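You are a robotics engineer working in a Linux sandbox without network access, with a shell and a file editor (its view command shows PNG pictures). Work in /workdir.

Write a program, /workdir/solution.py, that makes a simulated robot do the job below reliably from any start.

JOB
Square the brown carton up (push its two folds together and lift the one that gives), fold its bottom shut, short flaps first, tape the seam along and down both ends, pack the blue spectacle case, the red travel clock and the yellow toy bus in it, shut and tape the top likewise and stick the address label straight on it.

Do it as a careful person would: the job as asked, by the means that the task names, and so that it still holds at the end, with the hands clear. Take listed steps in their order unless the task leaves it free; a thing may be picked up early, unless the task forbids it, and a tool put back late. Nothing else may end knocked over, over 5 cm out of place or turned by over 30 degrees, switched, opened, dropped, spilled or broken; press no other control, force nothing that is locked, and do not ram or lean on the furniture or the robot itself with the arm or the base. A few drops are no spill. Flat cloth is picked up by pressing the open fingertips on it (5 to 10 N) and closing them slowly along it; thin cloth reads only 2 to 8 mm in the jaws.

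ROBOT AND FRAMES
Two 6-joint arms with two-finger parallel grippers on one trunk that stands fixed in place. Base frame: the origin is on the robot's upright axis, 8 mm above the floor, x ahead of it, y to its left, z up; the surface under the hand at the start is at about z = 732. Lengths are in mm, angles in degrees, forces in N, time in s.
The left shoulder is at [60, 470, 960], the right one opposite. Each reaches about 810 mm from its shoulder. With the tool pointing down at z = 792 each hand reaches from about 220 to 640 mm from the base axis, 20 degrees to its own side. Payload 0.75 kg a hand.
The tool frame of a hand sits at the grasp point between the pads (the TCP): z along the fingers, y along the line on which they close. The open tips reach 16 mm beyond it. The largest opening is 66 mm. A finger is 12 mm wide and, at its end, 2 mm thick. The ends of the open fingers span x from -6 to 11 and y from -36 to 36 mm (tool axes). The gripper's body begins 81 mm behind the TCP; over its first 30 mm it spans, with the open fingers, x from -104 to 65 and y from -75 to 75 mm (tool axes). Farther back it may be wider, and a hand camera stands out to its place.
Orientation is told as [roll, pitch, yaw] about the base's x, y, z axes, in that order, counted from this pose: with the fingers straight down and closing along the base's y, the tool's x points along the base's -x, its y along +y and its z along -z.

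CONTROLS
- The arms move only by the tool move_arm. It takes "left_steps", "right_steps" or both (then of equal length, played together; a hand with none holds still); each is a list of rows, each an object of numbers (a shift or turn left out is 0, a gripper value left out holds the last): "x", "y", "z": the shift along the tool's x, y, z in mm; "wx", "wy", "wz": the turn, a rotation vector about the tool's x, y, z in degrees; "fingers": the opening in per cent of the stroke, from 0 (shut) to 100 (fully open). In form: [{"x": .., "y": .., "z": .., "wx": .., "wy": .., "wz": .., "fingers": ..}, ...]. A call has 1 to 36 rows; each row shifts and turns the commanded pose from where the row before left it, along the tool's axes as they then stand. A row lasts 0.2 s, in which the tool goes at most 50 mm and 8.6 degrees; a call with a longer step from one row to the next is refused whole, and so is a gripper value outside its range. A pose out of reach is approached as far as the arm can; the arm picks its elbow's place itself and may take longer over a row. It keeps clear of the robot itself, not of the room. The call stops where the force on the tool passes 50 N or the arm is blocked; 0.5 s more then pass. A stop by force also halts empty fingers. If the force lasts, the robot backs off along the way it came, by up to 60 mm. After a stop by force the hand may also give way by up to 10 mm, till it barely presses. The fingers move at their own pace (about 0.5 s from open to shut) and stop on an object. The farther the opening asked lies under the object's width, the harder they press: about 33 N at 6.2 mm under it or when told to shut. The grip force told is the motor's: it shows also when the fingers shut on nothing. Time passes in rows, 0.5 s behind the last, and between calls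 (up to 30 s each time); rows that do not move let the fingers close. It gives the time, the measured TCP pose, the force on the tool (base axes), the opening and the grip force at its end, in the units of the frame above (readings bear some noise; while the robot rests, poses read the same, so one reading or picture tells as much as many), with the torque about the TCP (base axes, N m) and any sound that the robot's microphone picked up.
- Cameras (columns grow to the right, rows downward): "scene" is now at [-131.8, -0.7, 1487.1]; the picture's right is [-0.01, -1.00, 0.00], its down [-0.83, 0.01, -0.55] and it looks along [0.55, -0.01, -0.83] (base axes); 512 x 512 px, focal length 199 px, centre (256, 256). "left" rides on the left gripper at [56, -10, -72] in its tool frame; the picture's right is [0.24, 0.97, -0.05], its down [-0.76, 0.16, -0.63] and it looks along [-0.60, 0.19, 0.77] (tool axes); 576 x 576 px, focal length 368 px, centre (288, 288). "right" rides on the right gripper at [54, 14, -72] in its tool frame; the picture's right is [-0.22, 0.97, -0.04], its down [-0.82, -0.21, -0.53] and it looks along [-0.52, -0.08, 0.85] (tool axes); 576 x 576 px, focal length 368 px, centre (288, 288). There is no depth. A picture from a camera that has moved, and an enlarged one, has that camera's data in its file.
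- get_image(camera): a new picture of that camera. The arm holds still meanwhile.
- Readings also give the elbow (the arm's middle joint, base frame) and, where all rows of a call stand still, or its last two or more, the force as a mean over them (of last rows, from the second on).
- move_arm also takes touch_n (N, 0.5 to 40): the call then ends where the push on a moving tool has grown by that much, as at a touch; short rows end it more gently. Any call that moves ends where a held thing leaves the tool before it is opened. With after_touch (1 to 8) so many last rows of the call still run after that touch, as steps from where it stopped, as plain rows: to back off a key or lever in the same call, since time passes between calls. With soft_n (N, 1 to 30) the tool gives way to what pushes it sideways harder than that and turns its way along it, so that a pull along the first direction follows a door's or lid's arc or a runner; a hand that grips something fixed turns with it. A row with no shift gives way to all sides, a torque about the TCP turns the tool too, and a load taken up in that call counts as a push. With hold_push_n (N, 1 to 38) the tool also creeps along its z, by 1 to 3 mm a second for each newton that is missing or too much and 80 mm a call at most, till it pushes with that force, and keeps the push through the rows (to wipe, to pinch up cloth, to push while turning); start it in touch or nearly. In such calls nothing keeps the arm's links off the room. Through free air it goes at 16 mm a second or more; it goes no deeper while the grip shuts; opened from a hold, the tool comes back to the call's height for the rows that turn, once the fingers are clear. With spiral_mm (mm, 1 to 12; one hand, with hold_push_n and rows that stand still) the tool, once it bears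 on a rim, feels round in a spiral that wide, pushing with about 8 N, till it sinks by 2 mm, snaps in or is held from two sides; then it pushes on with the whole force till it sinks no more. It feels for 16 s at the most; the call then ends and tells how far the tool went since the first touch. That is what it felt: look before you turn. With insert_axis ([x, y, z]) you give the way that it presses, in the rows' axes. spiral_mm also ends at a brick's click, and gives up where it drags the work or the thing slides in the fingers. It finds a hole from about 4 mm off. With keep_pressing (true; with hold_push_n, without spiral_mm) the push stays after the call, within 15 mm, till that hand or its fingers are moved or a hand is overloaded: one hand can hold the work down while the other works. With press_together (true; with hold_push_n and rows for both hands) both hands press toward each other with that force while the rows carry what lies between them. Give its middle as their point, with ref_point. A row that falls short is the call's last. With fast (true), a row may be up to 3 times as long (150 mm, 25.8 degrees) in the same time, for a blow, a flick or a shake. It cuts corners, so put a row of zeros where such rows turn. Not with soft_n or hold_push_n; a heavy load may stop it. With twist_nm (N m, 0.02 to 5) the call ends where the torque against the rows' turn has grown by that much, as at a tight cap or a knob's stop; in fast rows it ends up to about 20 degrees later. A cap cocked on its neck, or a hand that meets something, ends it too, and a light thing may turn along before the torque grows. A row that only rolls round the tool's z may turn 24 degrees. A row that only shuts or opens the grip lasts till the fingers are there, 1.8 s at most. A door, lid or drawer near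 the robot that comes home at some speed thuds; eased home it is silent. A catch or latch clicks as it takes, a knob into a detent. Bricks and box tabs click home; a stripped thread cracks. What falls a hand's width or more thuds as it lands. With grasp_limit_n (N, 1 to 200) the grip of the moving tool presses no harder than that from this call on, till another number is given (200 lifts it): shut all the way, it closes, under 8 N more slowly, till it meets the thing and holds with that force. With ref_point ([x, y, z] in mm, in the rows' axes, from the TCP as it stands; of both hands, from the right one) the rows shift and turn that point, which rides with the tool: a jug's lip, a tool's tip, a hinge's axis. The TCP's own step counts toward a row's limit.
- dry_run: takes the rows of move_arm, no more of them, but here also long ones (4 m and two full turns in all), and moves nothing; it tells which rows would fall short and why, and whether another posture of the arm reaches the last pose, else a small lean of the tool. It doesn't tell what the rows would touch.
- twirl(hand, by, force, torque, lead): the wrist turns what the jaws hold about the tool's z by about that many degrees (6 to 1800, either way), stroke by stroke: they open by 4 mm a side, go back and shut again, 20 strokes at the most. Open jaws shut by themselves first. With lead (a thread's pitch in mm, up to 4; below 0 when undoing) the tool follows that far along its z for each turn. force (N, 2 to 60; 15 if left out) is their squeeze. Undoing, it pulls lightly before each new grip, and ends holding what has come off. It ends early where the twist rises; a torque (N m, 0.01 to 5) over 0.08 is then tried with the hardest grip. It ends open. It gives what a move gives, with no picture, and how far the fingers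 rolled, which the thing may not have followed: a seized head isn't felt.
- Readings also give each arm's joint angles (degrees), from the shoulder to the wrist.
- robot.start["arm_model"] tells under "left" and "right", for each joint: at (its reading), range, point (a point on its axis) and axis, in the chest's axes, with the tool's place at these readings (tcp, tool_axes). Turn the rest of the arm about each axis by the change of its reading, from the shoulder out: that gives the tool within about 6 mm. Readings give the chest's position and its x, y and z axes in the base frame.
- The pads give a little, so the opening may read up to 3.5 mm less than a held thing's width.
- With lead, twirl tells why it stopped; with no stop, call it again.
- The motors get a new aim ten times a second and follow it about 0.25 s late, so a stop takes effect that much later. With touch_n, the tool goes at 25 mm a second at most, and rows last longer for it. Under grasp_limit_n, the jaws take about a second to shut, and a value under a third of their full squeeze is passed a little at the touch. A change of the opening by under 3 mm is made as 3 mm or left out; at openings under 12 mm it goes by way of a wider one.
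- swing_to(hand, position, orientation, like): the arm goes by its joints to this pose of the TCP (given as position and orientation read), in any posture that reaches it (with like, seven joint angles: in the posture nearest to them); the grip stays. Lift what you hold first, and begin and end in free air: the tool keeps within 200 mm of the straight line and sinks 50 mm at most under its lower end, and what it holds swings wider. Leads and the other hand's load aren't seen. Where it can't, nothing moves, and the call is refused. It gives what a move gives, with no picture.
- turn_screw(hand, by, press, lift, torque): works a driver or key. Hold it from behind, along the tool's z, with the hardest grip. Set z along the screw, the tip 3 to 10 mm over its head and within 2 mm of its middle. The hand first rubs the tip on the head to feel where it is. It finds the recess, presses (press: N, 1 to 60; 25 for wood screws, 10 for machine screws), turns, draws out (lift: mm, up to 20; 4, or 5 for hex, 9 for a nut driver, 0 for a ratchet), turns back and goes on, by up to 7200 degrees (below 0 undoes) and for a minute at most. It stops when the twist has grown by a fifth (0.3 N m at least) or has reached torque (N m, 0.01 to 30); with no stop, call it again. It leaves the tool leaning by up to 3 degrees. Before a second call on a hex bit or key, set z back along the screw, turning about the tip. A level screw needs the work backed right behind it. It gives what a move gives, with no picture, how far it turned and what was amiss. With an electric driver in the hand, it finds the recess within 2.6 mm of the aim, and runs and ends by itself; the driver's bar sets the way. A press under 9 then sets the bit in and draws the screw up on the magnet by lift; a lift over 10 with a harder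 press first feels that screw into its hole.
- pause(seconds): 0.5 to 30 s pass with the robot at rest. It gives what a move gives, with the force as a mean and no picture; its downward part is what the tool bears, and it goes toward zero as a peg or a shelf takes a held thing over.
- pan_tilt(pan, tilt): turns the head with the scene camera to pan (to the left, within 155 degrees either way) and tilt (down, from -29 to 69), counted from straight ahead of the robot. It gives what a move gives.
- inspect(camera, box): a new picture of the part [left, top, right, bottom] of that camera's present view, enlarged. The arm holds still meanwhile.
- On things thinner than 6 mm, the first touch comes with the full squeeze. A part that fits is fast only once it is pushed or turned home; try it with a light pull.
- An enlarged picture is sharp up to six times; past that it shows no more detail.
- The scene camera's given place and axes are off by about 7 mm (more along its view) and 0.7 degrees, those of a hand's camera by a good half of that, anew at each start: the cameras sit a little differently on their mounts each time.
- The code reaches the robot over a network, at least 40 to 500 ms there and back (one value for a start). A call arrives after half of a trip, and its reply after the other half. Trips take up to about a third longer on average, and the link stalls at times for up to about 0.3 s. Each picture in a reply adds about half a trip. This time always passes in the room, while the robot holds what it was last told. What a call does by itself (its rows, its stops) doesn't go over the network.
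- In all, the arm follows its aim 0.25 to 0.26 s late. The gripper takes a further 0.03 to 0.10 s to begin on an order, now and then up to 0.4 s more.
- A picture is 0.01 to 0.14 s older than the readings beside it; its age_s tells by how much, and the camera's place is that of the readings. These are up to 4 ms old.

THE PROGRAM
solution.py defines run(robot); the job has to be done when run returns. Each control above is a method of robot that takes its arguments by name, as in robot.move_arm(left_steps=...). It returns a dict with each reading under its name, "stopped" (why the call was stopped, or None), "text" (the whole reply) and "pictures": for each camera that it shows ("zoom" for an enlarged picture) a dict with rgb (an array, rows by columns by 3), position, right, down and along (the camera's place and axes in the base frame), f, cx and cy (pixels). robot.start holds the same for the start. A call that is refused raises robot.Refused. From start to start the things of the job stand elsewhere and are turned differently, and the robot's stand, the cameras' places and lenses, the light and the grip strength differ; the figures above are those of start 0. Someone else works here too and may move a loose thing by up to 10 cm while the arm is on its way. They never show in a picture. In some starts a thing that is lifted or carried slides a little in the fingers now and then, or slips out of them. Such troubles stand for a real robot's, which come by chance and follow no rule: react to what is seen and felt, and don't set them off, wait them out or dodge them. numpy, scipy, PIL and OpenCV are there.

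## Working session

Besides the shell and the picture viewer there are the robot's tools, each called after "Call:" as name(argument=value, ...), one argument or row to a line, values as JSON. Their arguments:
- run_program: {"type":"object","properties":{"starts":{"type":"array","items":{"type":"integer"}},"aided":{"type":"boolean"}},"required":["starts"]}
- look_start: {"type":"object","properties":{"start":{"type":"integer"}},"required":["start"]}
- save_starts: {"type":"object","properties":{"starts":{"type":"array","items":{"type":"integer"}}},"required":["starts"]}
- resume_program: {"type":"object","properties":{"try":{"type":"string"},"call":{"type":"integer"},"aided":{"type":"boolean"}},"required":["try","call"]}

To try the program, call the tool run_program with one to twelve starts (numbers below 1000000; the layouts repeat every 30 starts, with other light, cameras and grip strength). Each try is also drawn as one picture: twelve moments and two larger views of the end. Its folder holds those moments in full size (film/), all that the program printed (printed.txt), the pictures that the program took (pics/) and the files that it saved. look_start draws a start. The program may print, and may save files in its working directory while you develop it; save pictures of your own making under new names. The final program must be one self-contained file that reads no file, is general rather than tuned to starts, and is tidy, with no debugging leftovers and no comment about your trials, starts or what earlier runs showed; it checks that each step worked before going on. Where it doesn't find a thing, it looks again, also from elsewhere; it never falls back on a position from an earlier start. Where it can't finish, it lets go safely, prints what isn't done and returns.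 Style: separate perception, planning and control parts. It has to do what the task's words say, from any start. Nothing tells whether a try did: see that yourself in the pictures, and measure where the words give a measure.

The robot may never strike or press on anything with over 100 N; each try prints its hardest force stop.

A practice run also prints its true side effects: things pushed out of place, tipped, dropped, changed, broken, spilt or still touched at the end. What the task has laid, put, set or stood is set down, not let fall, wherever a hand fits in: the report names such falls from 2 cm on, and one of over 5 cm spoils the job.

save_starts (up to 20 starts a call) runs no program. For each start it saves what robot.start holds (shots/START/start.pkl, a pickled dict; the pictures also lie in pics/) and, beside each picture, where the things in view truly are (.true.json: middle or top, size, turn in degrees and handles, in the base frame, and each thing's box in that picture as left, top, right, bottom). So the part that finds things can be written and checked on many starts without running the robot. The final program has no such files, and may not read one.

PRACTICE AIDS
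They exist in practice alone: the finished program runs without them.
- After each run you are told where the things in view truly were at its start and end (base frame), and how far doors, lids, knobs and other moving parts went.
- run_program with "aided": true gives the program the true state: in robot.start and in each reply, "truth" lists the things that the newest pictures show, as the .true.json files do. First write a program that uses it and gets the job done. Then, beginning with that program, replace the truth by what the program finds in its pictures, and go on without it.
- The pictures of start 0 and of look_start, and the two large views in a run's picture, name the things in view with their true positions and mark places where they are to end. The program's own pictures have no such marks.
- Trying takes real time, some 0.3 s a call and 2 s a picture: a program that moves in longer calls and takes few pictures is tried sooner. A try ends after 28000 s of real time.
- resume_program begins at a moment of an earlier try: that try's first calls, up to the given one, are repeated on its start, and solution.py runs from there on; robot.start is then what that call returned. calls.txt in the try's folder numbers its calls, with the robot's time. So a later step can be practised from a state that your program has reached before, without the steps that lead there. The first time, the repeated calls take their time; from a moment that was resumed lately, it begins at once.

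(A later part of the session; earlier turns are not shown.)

```bash
cd /workdir && ls src dev runs | tail -80 && wc -l src/*.py && python3 build.py turn_over 091_start1 tape_bottom 091_start16 tape_bottom 091_start10 tape_bottom
```

```text
071_start0
071_start12
071_start15
071_start22
071_start3
071_start6
072_start3
073_start3
074_start3
075_start3
076_start3
077_start0
077_start11
077_start21
077_start22
077_start3
077_start6
078_start0
078_start11
078_start21
078_start22
078_start26
078_start3
078_start6
078_start9
079_start6
080_start6
081_start22
082_start22
083_start0
084_start0
084_start11
084_start21
084_start22
084_start26
084_start3
084_start6
084_start9
085_start6
086_start6
087_start21
088_start0
089_start22
090_start26
091_start1
091_start10
091_start13
091_start14
091_start15
091_start16
091_start17
091_start2
091_start4
091_start5
091_start7
091_start8
092_start16
093_start1

src:
a_geom.py
b_robot.py
c_picture.py
d_match.py
e_things.py
f_carton.py
g_scene.py
h_plan.py
i_plan_steps.py
j_plan_flaps.py
k_plan_pack.py
l_plan_gun.py
m_control.py
n_hands.py
o_gun.py
p_job.py
q_job.py
r_job.py
y_main.py
z_dev.py
   164 src/a_geom.py
   177 src/b_robot.py
   178 src/c_picture.py
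   179 src/d_match.py
   181 src/e_things.py
   137 src/f_carton.py
   213 src/g_scene.py
   139 src/h_plan.py
   239 src/i_plan_steps.py
   334 src/j_plan_flaps.py
   124 src/k_plan_pack.py
    79 src/l_plan_gun.py
   173 src/m_control.py
   292 src/n_hands.py
   123 src/o_gun.py
   130 src/p_job.py
   208 src/q_job.py
   199 src/r_job.py
    44 src/y_main.py
    93 src/z_dev.py
  3406 total
/workdir/runs/091_start1 ['#236']
/workdir/runs/091_start16 ['#275']
/workdir/runs/091_start10 ['#425']
```

```bash
cd /workdir && cat src/q_job*.py
```

```text
class Folding(Squaring):
    """Standing the tube up, and bending its flaps."""

    def look_over(self, guess, **latitude):
        """Find the carton with both hands out of the way."""
        self.scene.carton = guess
        self.park(*SIDES)
        return self.find_carton(guess, **latitude)

    def carry_by_flap(self):
        """Lift the open tube by a flap and stand it, that flap on top, where it can be worked on."""
        def slacks(site, boxes):
            yield from closing_slacks(scene, site._replace(corner=90.0), boxes)
            yield plan_lift_by_flap(carton, site.base, boxes).slack

        scene, carton = self.scene, self.scene.carton
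        site = self.clear_site([carton._replace(base=base, lying=False) for base in sites(scene.table)], slacks)
        near, grasp, lifted, above, down = plan_lift_by_flap(carton, site.base, scene.boxes()).needed
        self.travel('right', near, 50)
        self.check_unmoved(self.find_carton(carton).tube, carton.tube)
        self.rig.move(step=10, right=grasp)
        self.grasp('right', Carton, Load.held_by(down, [site.box], CARTON_WEIGHT), BOARD)
        self.rig.move(step=15, right=lifted)
        self.check_hold('right')
        self.travel('right', above)
        self.set_down('right', down, 21)
        self.release('right', 40)
        self.withdraw('right', 60)
        if self.look_over(site, shear=20, bend=15, shapes=site.tumbled()).lying:
            raise Mishap('the carton has fallen over')

    @persistent
    def stand_up(self):
        if self.look_over(self.scene.carton, shear=20, shapes=self.scene.carton.tumbled()).lying:
            self.carry_by_flap()

    def squeeze(self, holds, force=0.0, step=14, off=0.0):
        goals = {side: [hold.goal(side, force, off) for hold in holds] for side in SIDES}
        if not self.rig.move(step=step, turn=5, **goals):
            raise Mishap('the hands were stopped at the carton')

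    def carry(self, site):
        """Take the carton between both hands, let it hang from them and set it down on a site."""
        carton = self.scene.carton
        first, *between, last = plan_carrying(carton, site, self.scene.boxes()).needed
        self.travel_both({side: first.raised(50).goal(side, off=18) for side in SIDES})
        self.check_unmoved(self.find_carton(carton, shear=0).base, carton.base)
        for force, off, step in ((0, 18, 14), (0, 0, 6), (SQUEEZE, 0, 5)):
            self.squeeze([first], force, step, off)
        self.squeeze(between[:1], SQUEEZE, step=5)
        self.squeeze(between[1:], SQUEEZE, step=10)
        for height in range(15, -12, -5):
            self.squeeze([last.raised(height)], SQUEEZE, step=4)
            if max(arm.shortfall[2] for arm in self.arms.values()) < -3:
                break
        self.scene.carton = site
        self.squeeze([last.raised(height + 3)], step=6)
        self.squeeze([last, last.raised(50)], off=18)
        self.look_over(site, bend=15, shapes=site.tumbled() if carton.lying or site.lying else ())

    def tow(self, site):
        """Slide the standing carton to a site by one of its flaps."""
        carton = self.scene.carton
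        side, (near, pinch, *along, away) = plan_towing(carton, site, self.scene.boxes()).needed
        self.park(OTHER[side])
        self.travel(side, near, 40)
        self.check_unmoved(self.find_carton(carton, shear=0).base, carton.base)
        self.rig.move(step=10, **{side: pinch})
        self.grasp(side, Carton, NO_LOAD, BOARD)
        self.rig.move(step=8, turn=3, **{side: [pose.shifted(4 * UP) for pose in along]})
        self.scene.carton = site
        self.release(side, 40)
        self.rig.move(step=12, **{side: away})
        self.look_over(site, bend=30)

    def bring_to_site(self, options, needs):
        """Have the carton stand at the first of some options at which needs(scene, carton, boxes) are met."""
        def slacks(site, boxes):
            yield from needs(self.scene, site, boxes)
            if site is not carton:
                yield 2 * (plan_towing(carton, site, boxes) or plan_carrying(carton, site, boxes)).slack

        carton = self.scene.carton
        site = self.clear_site(options, slacks)
        if site is not carton:
            bring = self.tow if plan_towing(carton, site, self.scene.boxes()) else self.carry
            bring(site)

    def has_room(self, needs, but=()):
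        return least(functools.partial(needs, self.scene, boxes=self.scene.boxes(but)))(self.scene.carton) > 0

    def settle(self, needs):
        """The carton, carried elsewhere if some needs are met there but not where it stands.

        While both its ends are open, it would fold up between the hands."""
        with contextlib.suppress(Cramped):
            for _ in range(3):
                carton = self.scene.carton
                if not carton.lying and self.has_room(needs):
                    break
                if max(carton.under, *carton.flaps) < 30:
                    self.carry_by_flap()
                else:
                    options = [carton._replace(base=base, lying=False) for base in sites(self.scene.table)]
                    self.bring_to_site([carton] * (not carton.lying) + options, needs)
        return self.scene.carton

    def push_through(self, ways):
        """Lead both hands through their goals; at a jam they go back.

        One that trails pushes harder, and one that holds the carton down follows where it gives."""
        efforts, given = dict.fromkeys(SIDES, 1.0), dict.fromkeys(SIDES, 0.0)
        for index in range(1, len(ways['left'])):
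            for side, arm in self.arms.items():
                holds = max(arm.push[2], ways[side][index].push[2]) <= -HOLD
                given[side] = holds * np.clip(given[side] + arm.shortfall[2], 0, 16)
            goals = {side: way[index]._replace(pose=way[index].pose.shifted(-given[side] * UP))
                     for side, way in ways.items()}
            for _ in range(4):
                moved = self.rig.move(step=9, **{side: goal._replace(push=efforts[side] * goal.push)
                                                 for side, goal in goals.items()})
                trails = {side: self.arms[side].shortfall @ unit(goal.push) for side, goal in goals.items()
                          if norm(goal.push[:2]) > 0.2 * norm(goal.push)}
                slow = [side for side, trail in trails.items() if trail > 9 and efforts[side] < 2.1]
                if not (moved and slow):
                    break
                efforts.update({side: efforts[side] + 0.3 for side in slow})
            if not moved or max(trails.values(), default=0) > 24:
                self.rig.move(step=9, **{side: way[:max(index - 1, 1)][::-1] for side, way in ways.items()})
                return False
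        return True

    def bend_flaps(self, planner, needs, rests, pinches=None):
        """Carry out a stroke of both hands, whose last two goals lead away again; gives the angles of the flaps.

        `rests` tells at what angles it should leave which flaps."""
        carton = self.scene.carton if planner(self.scene.carton, self.scene.boxes()) else self.settle(needs)
        ways = planner(carton, self.scene.boxes()).needed
        self.travel_both({side: way[0] for side, way in ways.items()})
        self.check_unmoved(self.find_carton(carton, shear=0).base, carton.base)
        flaps = carton.flaps
        if self.push_through({side: way[:-2] for side, way in ways.items()}):
            flaps = vec(*[rests.get(k, angle) for k, angle in enumerate(flaps)])
            if pinches:
                self.rig.grip(**pinches)
                self.rig.grip(**dict.fromkeys(pinches, WIDEST))
            self.rig.move(step=12, **{side: way[-2:] for side, way in ways.items()})
        self.scene.carton = carton._replace(flaps=np.min([carton.flaps, flaps, np.zeros(4)], 0))
        self.park(*SIDES)
        return self.find_carton(carton._replace(flaps=flaps, corner=89.0), bend=100).flaps[list(rests)]

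    @persistent
    def pinch_short_flaps(self, pinches):
        """Fold both flaps in and pinch one or both far past square, so that they stay down."""
        rests = {k: 90 if side in pinches else max(self.scene.carton.flaps[k], 58) for side, k in SHORT_FLAPS.items()}
        angles = self.bend_flaps(functools.partial(plan_short_flaps, pinching=pinches), closing_slacks, rests, pinches)
        if angles.min() < 35:
            raise Mishap('a short flap has not gone in')
        return angles

    def fold_short_flaps(self):
        """The bottom's must not rise inside. Of the top's, only one can be pinched past what is packed."""
        for attempt, allowed in enumerate((1, 3, 5, 8, 11, 16)):
            carton = self.scene.carton
            if carton.under:
                lacking = 90 - self.pinch_short_flaps({'right' if attempt % 3 == 2 else 'left': 8 if attempt else 11}).max()
            else:
                pinches = {side: 14 if 45 < carton.flaps[k] < 86 else 19 for side, k in SHORT_FLAPS.items()}
                lacking = np.maximum(90 - self.pinch_short_flaps(pinches), 0).sum() - 6
            if lacking < allowed:
                return
        raise Trouble('the short flaps do not stay down')

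    @persistent
    def fold_long_flaps(self):
        """False if they jam against the short ones."""
        carton = self.scene.carton
        holder = min(SIDES, key=lambda side: carton.flaps[SHORT_FLAPS[side]])
        planner = functools.partial(plan_first_long_flap, holder=holder)
        if carton.under and max(carton.flaps[[FRONT, BACK]]) < 28 and planner(carton, self.scene.boxes()):
            if self.bend_flaps(planner, closing_slacks, {LONG_FLAPS[OTHER[holder]]: FOLDED}).max() < 28:
                return False
        angles = self.bend_flaps(plan_long_flaps, closing_slacks, {FRONT: FOLDED, BACK: FOLDED})
        if angles.min() < 34 and angles.max() > 20:
            raise Mishap('the long flaps do not stay in')
        return angles.max() > 20

    @persistent
    def fold_shut(self):
        self.fold_short_flaps()
        if not self.fold_long_flaps():
            raise Mishap('the long flaps jam')

    @persistent
    def spread_flaps(self):
        if self.bend_flaps(plan_spreading, filling_slacks, {FRONT: SPREAD, BACK: SPREAD}).max() > SPREAD + 11:
            raise Mishap('the long flaps do not stay apart')

    @persistent
    def turn_over(self):
        """Lay the carton on its side, and then stand it on its taped end."""
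        carton = self.look_over(self.scene.carton, shapes=self.scene.carton.tumbled())
        if not carton.under:
            self.bring_to_site([shape for base in sites(self.scene.table)
                                for shape in carton._replace(base=base).tumbled() if shape.lying], site_slacks)
        if not self.scene.carton.under or self.settle(filling_slacks).lying or not self.scene.carton.under:
            raise Mishap('the carton has not come round')
```

Call:
resume_program(
  try="091_start1",
  call=236,
  aided=true,
)

```text
start 1: the program ran to its end; ended at 732 s after 55 calls; force stops 0; side effects: none; picture: runs/094_start1/film.png
truly, at the start (base frame, mm): brown carton middle [354.0, -271.0, 740.0], turned -58.0 degrees; blue spectacle case middle [379.0, 180.0, 756.0], turned -50.0 degrees; brown carton inside top [316.0, -294.0, 812.0], turned -58.0 degrees; red travel clock middle [481.0, 92.0, 751.0], turned -58.0 degrees; yellow toy bus middle [360.0, -28.0, 757.0], turned -12.0 degrees; address label middle [475.0, -39.0, 814.0], turned -88.0 degrees; brown carton front bottom flap middle [281.0, -317.0, 740.0], turned to 0.0 degrees (shut 90.0, open 0.0); brown carton left bottom flap middle [265.0, -285.0, 747.0], turned to 0.0 degrees (shut 90.0, open 0.0); brown carton left wall middle [335.0, -241.0, 747.0], turned to 2.0 degrees (shut 90.0, open 0.0); brown carton back bottom flap middle [355.0, -435.0, 749.0], turned to 0.0 degrees (shut 90.0, open 0.0); label feeder middle [501.0, -38.0, 776.0], turned -88.0 degrees; brown carton back wall middle [428.0, -389.0, 749.0], turned to 178.0 degrees (shut 90.0, open 0.0); brown carton left top flap middle [405.0, -197.0, 747.0], turned to 0.0 degrees (shut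 90.0, open 0.0); brown carton front top flap middle [427.0, -225.0, 740.0], turned to 0.0 degrees (shut 90.0, open 0.0); brown carton back top flap middle [501.0, -344.0, 749.0], turned to 0.0 degrees (shut 90.0, open 0.0); red tape gun middle [395.0, -605.0, 767.0], turned 20.0 degrees
truly, at the end (base frame, mm): brown carton middle [404.0, -84.0, 791.0], turned -46.0 degrees; blue spectacle case middle [379.0, 180.0, 756.0], turned -50.0 degrees; brown carton inside top [352.0, -134.0, 746.0], turned -46.0 degrees; red travel clock middle [481.0, 92.0, 751.0], turned -58.0 degrees; yellow toy bus middle [443.0, 276.0, 757.0], turned 15.0 degrees; address label middle [475.0, -39.0, 814.0], turned -88.0 degrees; red tape gun middle [395.0, -600.0, 767.0], turned 32.0 degrees; brown carton back top flap middle [305.0, -188.0, 877.0], turned to 0.5 degrees (shut 90.0, open 0.0); brown carton right top flap middle [429.0, -212.0, 873.0], turned to 0.0 degrees (shut 90.0, open 0.0)
truly, parts that move: brown carton front bottom flap turns from 90 (shut) to 0 (open) degrees: 0 at the start, 0 to 90.3 on the way, 90.2 at the end; brown carton left bottom flap turns from 90 (shut) to 0 (open) degrees: 0 at the start, 0 to 90.1 on the way, 89.9 at the end; brown carton left wall turns from 90 (shut) to 0 (open) degrees: 2 at the start, 2 to 87.8 on the way, 87.6 at the end; brown carton back bottom flap turns from 90 (shut) to 0 (open) degrees: 0 at the start, 0 to 90.3 on the way, 90.3 at the end; brown carton back wall turns from 90 (shut) to 0 (open) degrees: 178 at the start, 92.2 to 178 on the way, 92.4 at the end; brown carton left top flap turns from 90 (shut) to 0 (open) degrees: 0 at the start, 0 to 1.3 on the way, 1.1 at the end; brown carton front top flap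 turns from 90 (shut) to 0 (open) degrees: 0 at the start, 0 to 1.7 on the way, 1.4 at the end; brown carton back top flap turns from 90 (shut) to 0 (open) degrees: 0 at the start, 0 to 0.8 on the way, 0.5 at the end
```

Call:
resume_program(
  try="091_start16",
  call=275,
  aided=true,
)

```text
start 16: the program ran to its end; ended at 858 s after 40 calls; force stops 0; side effects: none; picture: runs/095_start16/film.png
truly, at the start (base frame, mm): blue spectacle case middle [420.0, 277.0, 755.0], turned 136.0 degrees; brown carton inside top [452.0, -94.0, 809.0], turned -108.0 degrees; red travel clock middle [675.0, 154.0, 748.0], turned -87.0 degrees; yellow toy bus middle [395.0, 106.0, 757.0], turned 22.0 degrees; address label middle [541.0, 84.0, 811.0], turned -94.0 degrees; brown carton back bottom flap middle [368.0, -213.0, 746.0], turned to 0.0 degrees (shut 90.0, open 0.0); brown carton front bottom flap middle [413.0, -80.0, 737.0], turned to 0.0 degrees (shut 90.0, open 0.0); brown carton left bottom flap middle [428.0, -48.0, 744.0], turned to 0.0 degrees (shut 90.0, open 0.0); brown carton back wall middle [450.0, -240.0, 746.0], turned to 178.0 degrees (shut 90.0, open 0.0); brown carton left wall middle [506.0, -74.0, 744.0], turned to 2.0 degrees (shut 90.0, open 0.0); label feeder middle [567.0, 82.0, 773.0], turned -94.0 degrees; brown carton back top flap middle [532.0, -268.0, 746.0], turned to 0.0 degrees (shut 90.0, open 0.0); brown carton front top flap middle [577.0, -135.0, 737.0], turned to 0.0 degrees (shut 90.0, open 0.0); brown carton left top flap middle [584.0, -101.0, 744.0], turned to 0.0 degrees (shut 90.0, open 0.0)
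truly, at the end (base frame, mm): brown carton middle [445.0, -39.0, 788.0], turned -43.0 degrees; blue spectacle case middle [420.0, 277.0, 755.0], turned 136.0 degrees; brown carton inside top [396.0, -91.0, 743.0], turned -43.0 degrees; red travel clock middle [361.0, 196.0, 748.0], turned -87.0 degrees; yellow toy bus middle [460.0, 349.0, 757.0], turned -53.0 degrees; address label middle [541.0, 84.0, 811.0], turned -94.0 degrees; red tape gun middle [484.0, -533.0, 765.0], turned 3.0 degrees
truly, parts that move: brown carton back bottom flap turns from 90 (shut) to 0 (open) degrees: 0 at the start, 0 to 90.3 on the way, 90.2 at the end; brown carton front bottom flap turns from 90 (shut) to 0 (open) degrees: 0 at the start, 0 to 90.3 on the way, 90.2 at the end; brown carton left bottom flap turns from 90 (shut) to 0 (open) degrees: 0 at the start, 0 to 90 on the way, 89.9 at the end; brown carton back wall turns from 90 (shut) to 0 (open) degrees: 178 at the start, 91.5 to 178 on the way, 91.5 at the end; brown carton left wall turns from 90 (shut) to 0 (open) degrees: 2 at the start, 2 to 88.5 on the way, 88.5 at the end; brown carton back top flap turns from 90 (shut) to 0 (open) degrees: 0 at the start, -0.9 to 0 on the way, -0.9 at the end; brown carton front top flap turns from 90 (shut) to 0 (open) degrees: 0 at the start, 0 to 1.4 on the way, 1 at the end; brown carton left top flap turns from 90 (shut) to 0 (open) degrees: 0 at the start, 0 to 0 on the way, 0 at the end
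```

```bash
cd /workdir && cat src/j_plan_flaps.py src/f_carton.py
```

```text
# ======================================================================================
# Planning: folding, taping and carrying
# ======================================================================================

SHORT_FLAPS = {'left': LEFT, 'right': RIGHT}
LONG_FLAPS = {'left': BACK, 'right': FRONT}
PINCH_DEPTH = 27.0
HOLD = 19.0                         # the force with which a hand holds the carton down
SPREAD, FOLDED = -38.0, 47.0        # where the long flaps rest for packing, and once they have been folded down


def inward(frame, side):
    """The heading from a hand's end of the carton to its middle."""
    return frame.yaw + 90 - 90 * SIDES[side]


class Flap:
    """One free flap of the standing carton, to be bent inward (sense 1) or outward (-1) by a fingertip."""

    def __init__(self, carton, k, sense, along=0.0):
        self.hinge = carton._replace(corner=90).hinge(k).shifted(along * carton.base.R[:, 0])
        self.rest, self.sense = carton.flaps[k], sense
        self.length, self.radius = (LENGTH, 46.0) if k in (FRONT, BACK) else (WIDTH, 37.0)

    def spot(self, angle, off=0.0):
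        """Where the fingertip touches the flap at some angle, or stands off it."""
        return self.hinge.at(rot_x(-angle) @ (0, -BOARD / 2 - self.sense * (BOARD + off), self.radius))

    def push(self, angle):
        """The force that holds it there. The crease is elastic at first and then yields."""
        moment = np.clip(0.049 * self.sense * (angle - self.rest), 0, max(0.31 + 0.018 * self.sense * angle, 0))
        return self.hinge.R @ rot_x(-angle) @ EY * self.sense * moment * self.length / self.radius

    def stroke(self, angles):
        """Spots and pushes that come down beside the flap and bend it through some angles.

        A flap that leans against the stroke is first carried upright by its edge."""
        leaning = max(-self.sense * self.rest, 0)
        out, low = 25 + FLAP * sin(leaning), FLAP * cos(leaning) - 26
        way = [((out, 70 if self.sense > 0 and leaning < 10 else 100), NO_PUSH), ((out, low), NO_PUSH),
               ((out - 12, low + 2), NO_PUSH), ((14, self.radius), self.push(0))]
        return ([(self.hinge.at((0, -self.sense * beside, height)), push) for (beside, height), push in way]
                + [(self.spot(angle), self.push(angle)) for angle in angles])


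def over_short_flap(carton, side):
    """Tool axes with the jaws closing along the seam."""
    return [tool_axes(inward(carton.base, side), lean, SIDES[side] * roll)
            for lean, roll in around((14, 20, 8, 26), (-90, 90))]


def over_long_flap(carton, side, leans, cants):
    """Tool axes that lean in from a hand's end of the carton, and a little from its side."""
    return [carton.base.R @ rot_x(-SIDES[side] * cant) @ tool_axes(90 - 90 * SIDES[side], lean)
            for lean, cant in around(leans, cants)]


def plan_short_flaps(carton, boxes, pinching=SIDES):
    """Each hand folds its short flap in with one finger. One that is to pinch it ends astride of flap and wall."""
    def ways(side):
        flap, pinches = Flap(carton, SHORT_FLAPS[side], 1), side in pinching
        depth, widths = PINCH_DEPTH if pinches else 4, pinches * np.array([0] * 5 + [45] + [WIDEST] * 6)
        for axes in over_short_flap(carton, side):
            closing = axes[:, 1] * np.sign(axes[:, 1] @ flap.hinge.R[:, 1])
            spots = flap.stroke((25, 50, 70, 90)) + [
                (flap.hinge.at((0, inside, height)), -down * UP) for inside, height, down in
                ((37, -depth, 6), (34, -depth, 6), (42, 0, 0), (42, 80, 0))]
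            yield [Goal(tip_pose(spot - closing * width / 2 - 6 * axes[:, 0], axes), width, push)
                   for (spot, push), width in zip(spots, widths)]

    return choose_ways(ways, boxes)


def long_strokes(carton, side, along=0.0):
    """Ways in which a hand can fold its long flap down, pushing it so far along the seam from its middle."""
    flap = Flap(carton, LONG_FLAPS[side], 1, along)
    spots = flap.stroke((15, 30, 45, 60, 75, 92)) + [(flap.spot(55, 6), NO_PUSH), (flap.spot(65, 70), NO_PUSH)]
    for axes in over_long_flap(carton, side, (35, 40, 28), (12, 22)):
        yield [Goal(tip_pose(spot, axes), 0, push) for spot, push in spots]


def in_turn(plan, carton, holder):
    """A plan in which one hand goes first, and then holds the carton down against the other's push."""
    if not plan:
        return plan
    first, second = plan.option[holder], plan.option[OTHER[holder]]
    hold = first[-3]._replace(push=carton.base.R @ (0, -2 * SIDES[holder], -HOLD))
    return plan._replace(option={holder: first[:-2] + [hold] * (len(second) - 3) + first[-2:],
                                 OTHER[holder]: second[:1] * (len(first) - 3) + second})


def plan_long_flaps(carton, boxes):
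    """The hands push the long flaps down from opposite sides, so that the carton stays where it is."""
    plan = choose_ways(functools.partial(long_strokes, carton), boxes, 0)
    ahead = carton.flaps[BACK] - carton.flaps[FRONT]
    return in_turn(plan, carton, 'left' if ahead > 0 else 'right') if abs(ahead) > 20 else plan


def plan_first_long_flap(carton, boxes, holder):
    """One hand keeps its short flap down, which would jam the long ones, while the other folds its long flap.

    The holder's fingers lie so flat that they bear on the end wall, which holds the carton in place."""
    def ways(side):
        if side == holder:
            for lean in (56, 50, 62, 44):
                above, down = pressing(carton.rim.at((-84 * sign, 34 * sign, (lean - 70) / 2)),
                                       tool_axes(inward(carton.base, side), lean), 26, -8 * UP, 95)
                yield [above, down, down._replace(push=NO_PUSH), above]
        else:
            for along in (60, 40, 20, 0):
                yield from long_strokes(carton, side, -sign * along)

    sign = SIDES[holder]
    return in_turn(choose_ways(ways, boxes, 26), carton, holder)


def plan_spreading(carton, boxes):
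    """The hands bend the long flaps outward, to make room for a hand between them."""
    def ways(side):
        flap = Flap(carton, LONG_FLAPS[side], -1)
        back = [(flap.spot(SPREAD + 8), NO_PUSH), (flap.hinge.at((0, 0, 100)), NO_PUSH)]
        for axes in over_long_flap(carton, side, (28, 32, 22), (8, 14)):
            yield [Goal(tip_pose(spot, axes), 0, push) for spot, push in flap.stroke((-25, -50, -72)) + back]

    return choose_ways(ways, boxes, 0)


def pressing(spot, axes, width, push, height=60):
    return [Goal(tip_pose(spot + height * UP, axes), width), Goal(tip_pose(spot, axes), width, push)]


def plan_seam_hold(carton, boxes):
    """The left hand presses both long flaps down, with a finger on either side of the seam."""
    spot, push = carton.rim.at((-45, 0, BOARD)), carton.base.R @ (1, 0, -15)
    return Room('left', boxes).choose(pressing(spot, tool_axes(carton.base.yaw, lean), WIDEST, push, 85)
                                      for lean in (34, 40, 28))


def plan_side_hold(carton, boxes):
    """The left hand steadies the carton from beside the seam, clear of the gun."""
    spot, push = carton.rim.at((-20, 50, BOARD)), carton.base.R @ (-2, -1.5, -18)
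    return Room('left', boxes, 0).choose(pressing(spot, tool_axes(carton.base.yaw - turn, lean, -90), 0, push, 30)
                                         for turn, lean in around((60, 75), (42, 50)))


GUN_WEIGHT, CARTON_WEIGHT, ITEM_WEIGHT = 4.7, 1.0, 0.8
GUN_LEANS = (38, 35)     # of the fingers on the handle, for the wrist to follow the whole seam


def gun_grasp(lean=GUN_LEANS[0]):
    """The tool in the gun's frame."""
    return Pose(GUN_GRIP, tool_axes(0, lean, 180))


def gun_load(grasp):
    boxes = Thing(GUN, upright(0, 0, 0, 0), np.ones(3), 0).boxes()
    return Load.held_by(grasp, boxes, GUN_WEIGHT, ROLLER)


class Track(namedtuple('Track', 'x z normal pitch off', defaults=[0.0])):
    """A point of the tape's way in the carton's rim frame, the tilt of the surface there and that of the gun.

    The roller presses on the point, or stands off it by so much."""

    FORCES = {90: 7.0, 0: 11.0, -90: 9.0}
    GIVE = 4.0      # of carton and jaws under these forces

    def gun(self, carton):
        axes = rot_y(self.pitch) @ np.column_stack([-UP, EX, -EY])
        roller = vec(self.x, 0, self.z) + (ROLLER_RADIUS + self.off) * rot_y(self.normal) @ UP
        return carton.rim @ Pose(roller - axes @ ROLLER, axes)

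    def inward(self, carton):
        return -carton.rim.R @ rot_y(self.normal) @ UP

    def goal(self, carton, seat, effort=1.0):
        """The goal for the right hand, given the tool's pose in the gun's frame."""
        force = 0.0 if self.off else effort * self.FORCES[self.normal]
        return Goal(self.gun(carton) @ seat, None, force * self.inward(carton))

    def sunk(self, carton, gun):
        """How much deeper than it can be the roller seems to be, for a pose that the gun is thought to have."""
        return (gun.at(ROLLER) - self.gun(carton).at(ROLLER)) @ self.inward(carton) - self.GIVE


BESIDE_RIGHT_END = Track(END, -10, 90, 6, 45)
ONTO_RIGHT_END = [Track(END, -56, 90, 6, off) for off in (30, 8)]
# The tape's way, in stretches that are each long enough for the tape to be heard coming off the roll.
UP_AND_OVER = [[Track(END, -56, 90, 6), Track(END, -39, 90, 6)],
               [Track(END, -39, 90, 6), Track(END, -10, 90, 6)],
               [Track(END, 24, 90, 6), Track(END - 13, BOARD, 0, 3, 7), Track(END - 13, BOARD, 0, 3), Track(60, BOARD, 0, 1)],
               [Track(60, BOARD, 0, 1), Track(15, BOARD, 0, 0)]]
ON_AND_DOWN = [[Track(15, BOARD, 0, 0), Track(-35, BOARD, 0, -14)],
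               [Track(-35, BOARD, 0, -14), Track(-85, BOARD, 0, -30)],
               [Track(-END - 20, BOARD, 0, -44), Track(-END, -14, -90, -52), Track(-END, -33, -90, -52)],
               [Track(-END, -33, -90, -52), Track(-END, -58, -90, -52)]]
CUTS = [Track(-END, -58, -90, pitch) for pitch in (-34, -26)]      # tilted back, the gun sets its blade on the tape
BACK_OVER = [Track(-END, -54, -90, -36, 16), Track(-END, 15, -90, -34, 20), Track(-END - 15, BOARD, 0, -26, 35),
             Track(0, BOARD, 0, 0, 30), Track(END + 45, BOARD, 0, 6, 20)]


def taping_slack(carton, boxes, seat):
    ends = [stretch[-1] for stretch in UP_AND_OVER + ON_AND_DOWN]
    tracks = [ONTO_RIGHT_END[0], UP_AND_OVER[0][0], *ends, CUTS[-1], *BACK_OVER[:3]]
    return Room('right', boxes, 26, gun_load(seat)).slack([track.goal(carton, seat) for track in tracks])


def plan_gun_halt(scene, seat):
    """A pose in the open between the carton and the gun's place, with the hand upright and the roller low."""
    room = Room('right', scene.boxes(but=[GUN]) + [scene.carton.box, scene.top()], 26, gun_load(seat))
    axes = rot_z(-90) @ rot_y(GUN_LEANS[0])
    return room.choose((scene.carton.base @ Pose(vec(END + x, y, 60) - axes @ ROLLER, axes) @ seat
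                        for x, y in around((110, 150, 190), (-110, -70, -30))), 25)


def plan_end_view(carton, boxes):
    """A pose from which the right hand's camera sees the end wall that the head's camera cannot."""
    return Room('right', boxes).choose(tip_pose(carton.rim.at((END + off, 0, 25)), tool_axes(carton.base.yaw + 180, lean))
                                       for off, lean in around((70, 45), (25, 35)))


def site_slacks(scene, carton, boxes):
    """What has to hold for the carton to be set down at a new place, and taken up again.

    At need, one corner may jut out a little."""
    if carton.base is not scene.carton.base:
        points = carton.outline()
        yield scene.edge_distance(points[points[:, 2] < carton.base.p[2] + 10]).min() / 50 + 0.7
        yield Blocks(boxes).gaps(points).min() / 22
        yield scene.overhang.distance(points).min() / 40
    yield 2 * plan_squeeze(pivots(carton, carton._replace(lying=False))[:1], boxes).slack


def taping_slacks(scene, carton, boxes):
    """What has to hold for the carton to be taped where it stands, and taken away after that."""
    yield from site_slacks(scene, carton, boxes)
    yield taping_slack(carton, boxes, gun_grasp())
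    yield plan_seam_hold(carton, boxes).slack
    yield plan_side_hold(carton, boxes).slack


def closing_slacks(scene, carton, boxes):
    """The same for it to be folded shut first."""
    yield from taping_slacks(scene, carton, boxes)
    yield plan_short_flaps(carton, boxes).slack
    yield plan_long_flaps(carton, boxes).slack


def plan_towing(carton, site, boxes):
    """The hand, and its poses, that nears a long flap, pinches it and slides the carton to a site by it."""
    def way(side, k, turn, roll):
        flap = carton.base.inverse() @ carton.hinge(k) @ Pose(np.zeros(3), rot_x(-carton.flaps[k]))
        axes = tool_axes(0, 0, roll) @ rot_y(turn)
        beyond, pinch = (flap @ tip_pose((0, -BOARD / 2, height), axes) for height in (FLAP + 25, 34))
        return side, [carton.base @ beyond, *[base @ pinch for base in bases], site.base @ beyond]

    bases = [carton.base.toward(site.base, share) for share in np.linspace(0, 1, 5)]
    gaps = np.array([Blocks(boxes).gaps(carton._replace(base=base).outline()) for base in bases])
    if carton.lying or site.lying or (gaps < np.minimum(gaps[0] - 3, 8)).any():
        return Choice(None, 0.0)
    ways = (way(side, k, turn, roll) for turn in either_way(30, 15) for side in SIDES for k in (FRONT, BACK)
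            for roll in (0, 180) if carton.flaps[k] < 60)
    return best_of(ways, lambda option: Room(option[0], boxes, 40).slack(option[1]))


SQUEEZE = 8.0
SHUT_TIP = np.vstack([finger_hull(0, side, 0) for side in (-1, 1)])


class Squeeze(namedtuple('Squeeze', 'frame axes')):
    """The carton pinched at its end walls between a corner of each hand's shut fingers, about which it can swing.

    The frame is level and midway between the hands, and `axes` are those of each tool in it."""

    def goal(self, side, force=0.0, off=0.0):
        sign, axes = SIDES[side], self.axes[side]
        corner = max(SHUT_TIP @ axes.T, key=lambda point: sign * point[0])
        push = force * (sign * self.frame.R[:, 0] + 0.07 * UP)
        return Goal(self.frame @ Pose(-sign * (END + off) * EX - corner, axes), 0, push)

    def raised(self, height):
        return self._replace(frame=self.frame.shifted(height * UP))


@functools.lru_cache(maxsize=None)
def squeezing_axes(side):
    """The ways to turn a hand so that only its fingertips meet the swinging carton."""
    def is_clear(axes):
        points = Squeeze(upright(0, 0, 0, 0), {side: axes}).goal(side).pose.at(hand_points(0))
        radii = np.hypot(points[:, 1], points[:, 2])
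        return ((-SIDES[side] * points[:, 0] > END + 0.1 * radii - 1) | (radii > 150)).all()

    options = around((-20, 20, -40), (55, 48, 63, 71), (0, 180, 45, -45, 135, -135))
    return list(filter(is_clear, (tool_axes(90 - 90 * SIDES[side] + turn, lean, roll) for turn, lean, roll in options)))


def pivots(carton, site):
    """The frame at which the carton is pinched so that it hangs as it is to rest on a site, and that frame there."""
    first, last = (upright(*shape.middle, wrap(shape.base.yaw + 45, 180) - 45) for shape in (carton, site))
    before, after = (shape.tube.R[:, 2] @ frame.R[:, 1] for shape, frame in ((carton, first), (site, last)))
    if site.lying:
        return first @ upright(0, 55 * after, -10, 0), last @ upright(0, 10 * after, 55, 0)
    return first @ upright(0, 37 * before, 37 * (not carton.lying), 0), last @ upright(0, 0, 37, 0)


def plan_squeeze(frames, boxes):
    """The holds at some frames, for hands that come down to the first and rise from the last."""
    def way(side, axes):
        holds = [Squeeze(frame, {side: axes}) for frame in frames]
        coming, going = ([hold.raised(height).goal(side, off=18) for height in (50, 0)] for hold in (holds[0], holds[-1]))
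        return coming + [hold.goal(side) for hold in holds] + going[::-1] * (len(holds) > 1)

    chosen, slack = {}, 1.0
    for side in SIDES:
        room = Room(side, boxes, 0)
        choice = best_of(squeezing_axes(side), lambda axes: room.slack(way(side, axes)))
        if not choice:
            return choice
        chosen[side], slack = choice.option, min(slack, choice.slack)
    return Choice([Squeeze(frame, chosen) for frame in frames], slack)


def plan_carrying(carton, site, boxes):
    """The holds through which the hands take the carton to a site. There it may rest on a face next to its present one."""
    ends, blocks = pivots(carton, site), Blocks(boxes)
    swing = 8 if carton.lying == site.lying else 40
    hanging = np.vstack([ends[1].local(site.outline()) @ rot_x(angle) for angle in (-swing, 0, swing)])
    for clearance in (18, 70, 110):
        level = site.base.p[2] + clearance - hanging[:, 2].min()
        up, over = (frame.shifted((level - frame.p[2]) * UP) for frame in ends)
        between = [up.toward(over, share) for share in np.linspace(0, 1, int(up.gap(over)[0] / 50) + 2)]
        if min(blocks.gaps(frame.at(hanging)).min() for frame in between) > 12:
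            return plan_squeeze([ends[0], *between, ends[1]], boxes)
    return Choice(None, 0.0)
# ======================================================================================
# Perception: the carton
# ======================================================================================

LENGTH, WIDTH, DEPTH, FLAP, BOARD = 210.0, 140.0, 101.0, 70.0, 3.5
FRONT, RIGHT, BACK, LEFT = range(4)
HALF_WALLS = [vec(LENGTH / 2, 0, DEPTH / 2), vec(WIDTH / 2, 0, DEPTH / 2 - BOARD)] * 2
END, SIDE = LENGTH / 2 + BOARD, WIDTH / 2 + BOARD
TAPE_WIDTH = 48.0
FLAT = 2.0      # the angle at the folds of a flat carton


class Carton(namedtuple('Carton', 'base lying corner flaps under')):
    """The carton's place and shape.

    `base` is on the table with x along the long walls, from left to right: under the left fold while
    the carton lies, else under its middle. `corner` is the angle between the front and the left wall.
    `flaps` tells how far inward each flap at the free end is bent, `under` the same for the other end."""

    @classmethod
    def flat(cls, base):
        return cls(base, True, FLAT, np.zeros(4), 0.0)

    @classmethod
    def standing(cls, base, under, flaps=0.0):
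        return cls(base, False, 90.0, np.zeros(4) + flaps, under)

    @property
    def across(self):
        return vec(cos(self.corner), sin(self.corner), 0)

    @property
    def tube(self):
        """The frame in the middle of the walls: y toward the back wall, z toward the free end."""
        if self.lying:
            fold = self.base @ Pose(BOARD * UP, rot_x(90))
            return Pose(fold.at(LENGTH / 2 * EX + WIDTH / 2 * self.across), fold.R)
        return self.base.shifted((DEPTH / 2 + (BOARD if self.under else FLAP)) * UP)

    @property
    def rim(self):
        """The frame between the hinges of the long flaps at the free end."""
        return self.tube @ upright(0, 0, DEPTH / 2, 0)

    def wall(self, k):
        """The frame in the middle of a wall's inner face: y inward, z toward the free end."""
        is_long = k in (FRONT, BACK)
        wall = upright(*(-WIDTH / 2 * self.across), 0) if is_long else upright(LENGTH / 2, 0, 0, self.corner)
        return self.tube @ upright(0, 0, 0, 180 * (k in (BACK, LEFT))) @ wall

    def hinge(self, k):
        return self.wall(k) @ upright(0, 0, HALF_WALLS[k][2], 0)

    def panels(self):
        """For each wall: itself, its free flap and its other flap."""
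        panels = []
        for k, (angle, half) in enumerate(zip(self.flaps, HALF_WALLS)):
            wall, side = self.wall(k), half[0] - 3
            panels += [Box(wall, -half - BOARD * EY, half),
                       Box(wall @ Pose(half * UP, rot_x(-angle)), vec(-side, -BOARD, 0), vec(side, 0, FLAP)),
                       Box(wall @ Pose(-half * UP, rot_x(self.under)), vec(-side, -BOARD, -FLAP), vec(side, 0, 0))]
        return panels

    def solids(self):
        return [panel.corners() for panel in self.panels()]

    @property
    def box(self):
        corners = self.base.local(np.vstack(self.solids()))
        return Box(self.base, corners.min(0), corners.max(0))

    @property
    def middle(self):
        return self.tube.p

    def outline(self):
        """Points along the edges of the board."""
        return self.base.at(carton_outline(self.lying, round(self.corner), tuple(np.round(self.flaps)), self.under))

    @property
    def shut(self):
        return self.flaps.min() > 85

    def lines(self, picture, spacing=14):
        """The edges that the camera can see: of the board or, on a shut carton, of its outline and the tape."""
        panels = self.panels()
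        if self.shut:
            tape = self.rim.at(box_corners((-END, -TAPE_WIDTH / 2, BOARD), (END, TAPE_WIDTH / 2, BOARD)))
            return Lines.joined([silhouettes(picture, [solid], spacing) for solid in (tape, np.vstack(self.solids()))])
        sides, top, bottom = [(0, 1), (2, 3), (4, 5), (6, 7)], [(1, 5), (3, 7)], [(0, 4), (2, 6)]
        pairs = itertools.cycle((sides[:3] + top + bottom, sides + top, sides + bottom))
        ends = np.vstack([panel.corners()[np.array(pair)] for panel, pair in zip(panels, pairs)])
        lines = Lines.between(ends[:, 0], ends[:, 1], spacing)
        return lines.where(~Blocks(panels).hide(picture.camera.p, lines.points))

    def tumbled(self):
        """The ways in which the empty carton may come to rest."""
        foot, under = upright(*self.middle[:2], self.base.p[2], self.base.yaw), 90.0 if self.shut else self.under
        standing = Carton(foot, False, 180 - self.corner if self.shut else self.corner, np.zeros(4), under)
        lying = [standing._replace(base=foot @ upright(0, 0, 0, turn) @ upright(-LENGTH / 2, 0, 0, 0), lying=True)
                 for turn in (0, 180)]
        return [standing, *lying, Carton.standing(foot, 0.0, under)] if under else [standing, lying[0]]

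    def changed(self, values):
        """The carton shifted in x and y, turned, sheared and with its flaps bent by so much."""
        base = Pose(self.base.p + (*values[:2], 0), rot_z(values[2]) @ self.base.R)
        return self._replace(base=base, corner=max(self.corner + values[3], FLAT), flaps=self.flaps + values[4:])


@functools.lru_cache(maxsize=None)
def carton_outline(*shape):
    points = np.vstack([edge_points(solid, 40) for solid in Carton(upright(0, 0, 0, 0), *shape).solids()])
    return points[np.unique(np.round(points / 12), axis=0, return_index=True)[1]]


def match_carton(edges, guess, reach, turn, shear, bend):
    """The carton that best matches a picture, within so much of a guess."""
    def judge(values, level):
        lines = guess.changed(values).lines(edges.picture)
        return edges.total(lines.counted_once(edges.picture) if bend or guess.lying else lines, level)

    shifts, found = area(np.zeros(3), reach, reach, 7), []
    shears = [change for change in steps(shear, 5) if FLAT - 5 < guess.corner + change < 105]
    for yaw, corner in grid(steps(turn, 4), shears):
        lines = guess.changed(vec(0, 0, yaw, corner, 0, 0, 0, 0)).lines(edges.picture, 28)
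        scores = edges.total(lines.counted_once(edges.picture) if guess.lying else lines, 0, shifts)
        found += [(scores[k], *shifts[k, :2], yaw, corner) for k in np.argsort(-scores)[:3]]
    fits = []
    for start in distinct(found, reach / 10, 3 if bend else 6):
        values = vec(*start, 0, 0, 0, 0)
        for move, angle in zip(np.eye(8)[4:], guess.flaps):
            bends = [change for change in steps(bend, 4) if not change or -50 < angle + change < 104]
            values = max(values + np.outer(bends, move), key=lambda trial: judge(trial, 0))
        fits.append(climb(judge, values, (4, 4, 2, 3 * (shear > 0), *[4 * (bend > 0)] * 4)))
    return guess.changed(max(fits, key=lambda fit: fit[1])[0])
```

```bash
cd /workdir && cat runs/094_start1/printed.txt | tail -40; echo ----; cat runs/095_start16/printed.txt | tail -30
```

```text
----
```

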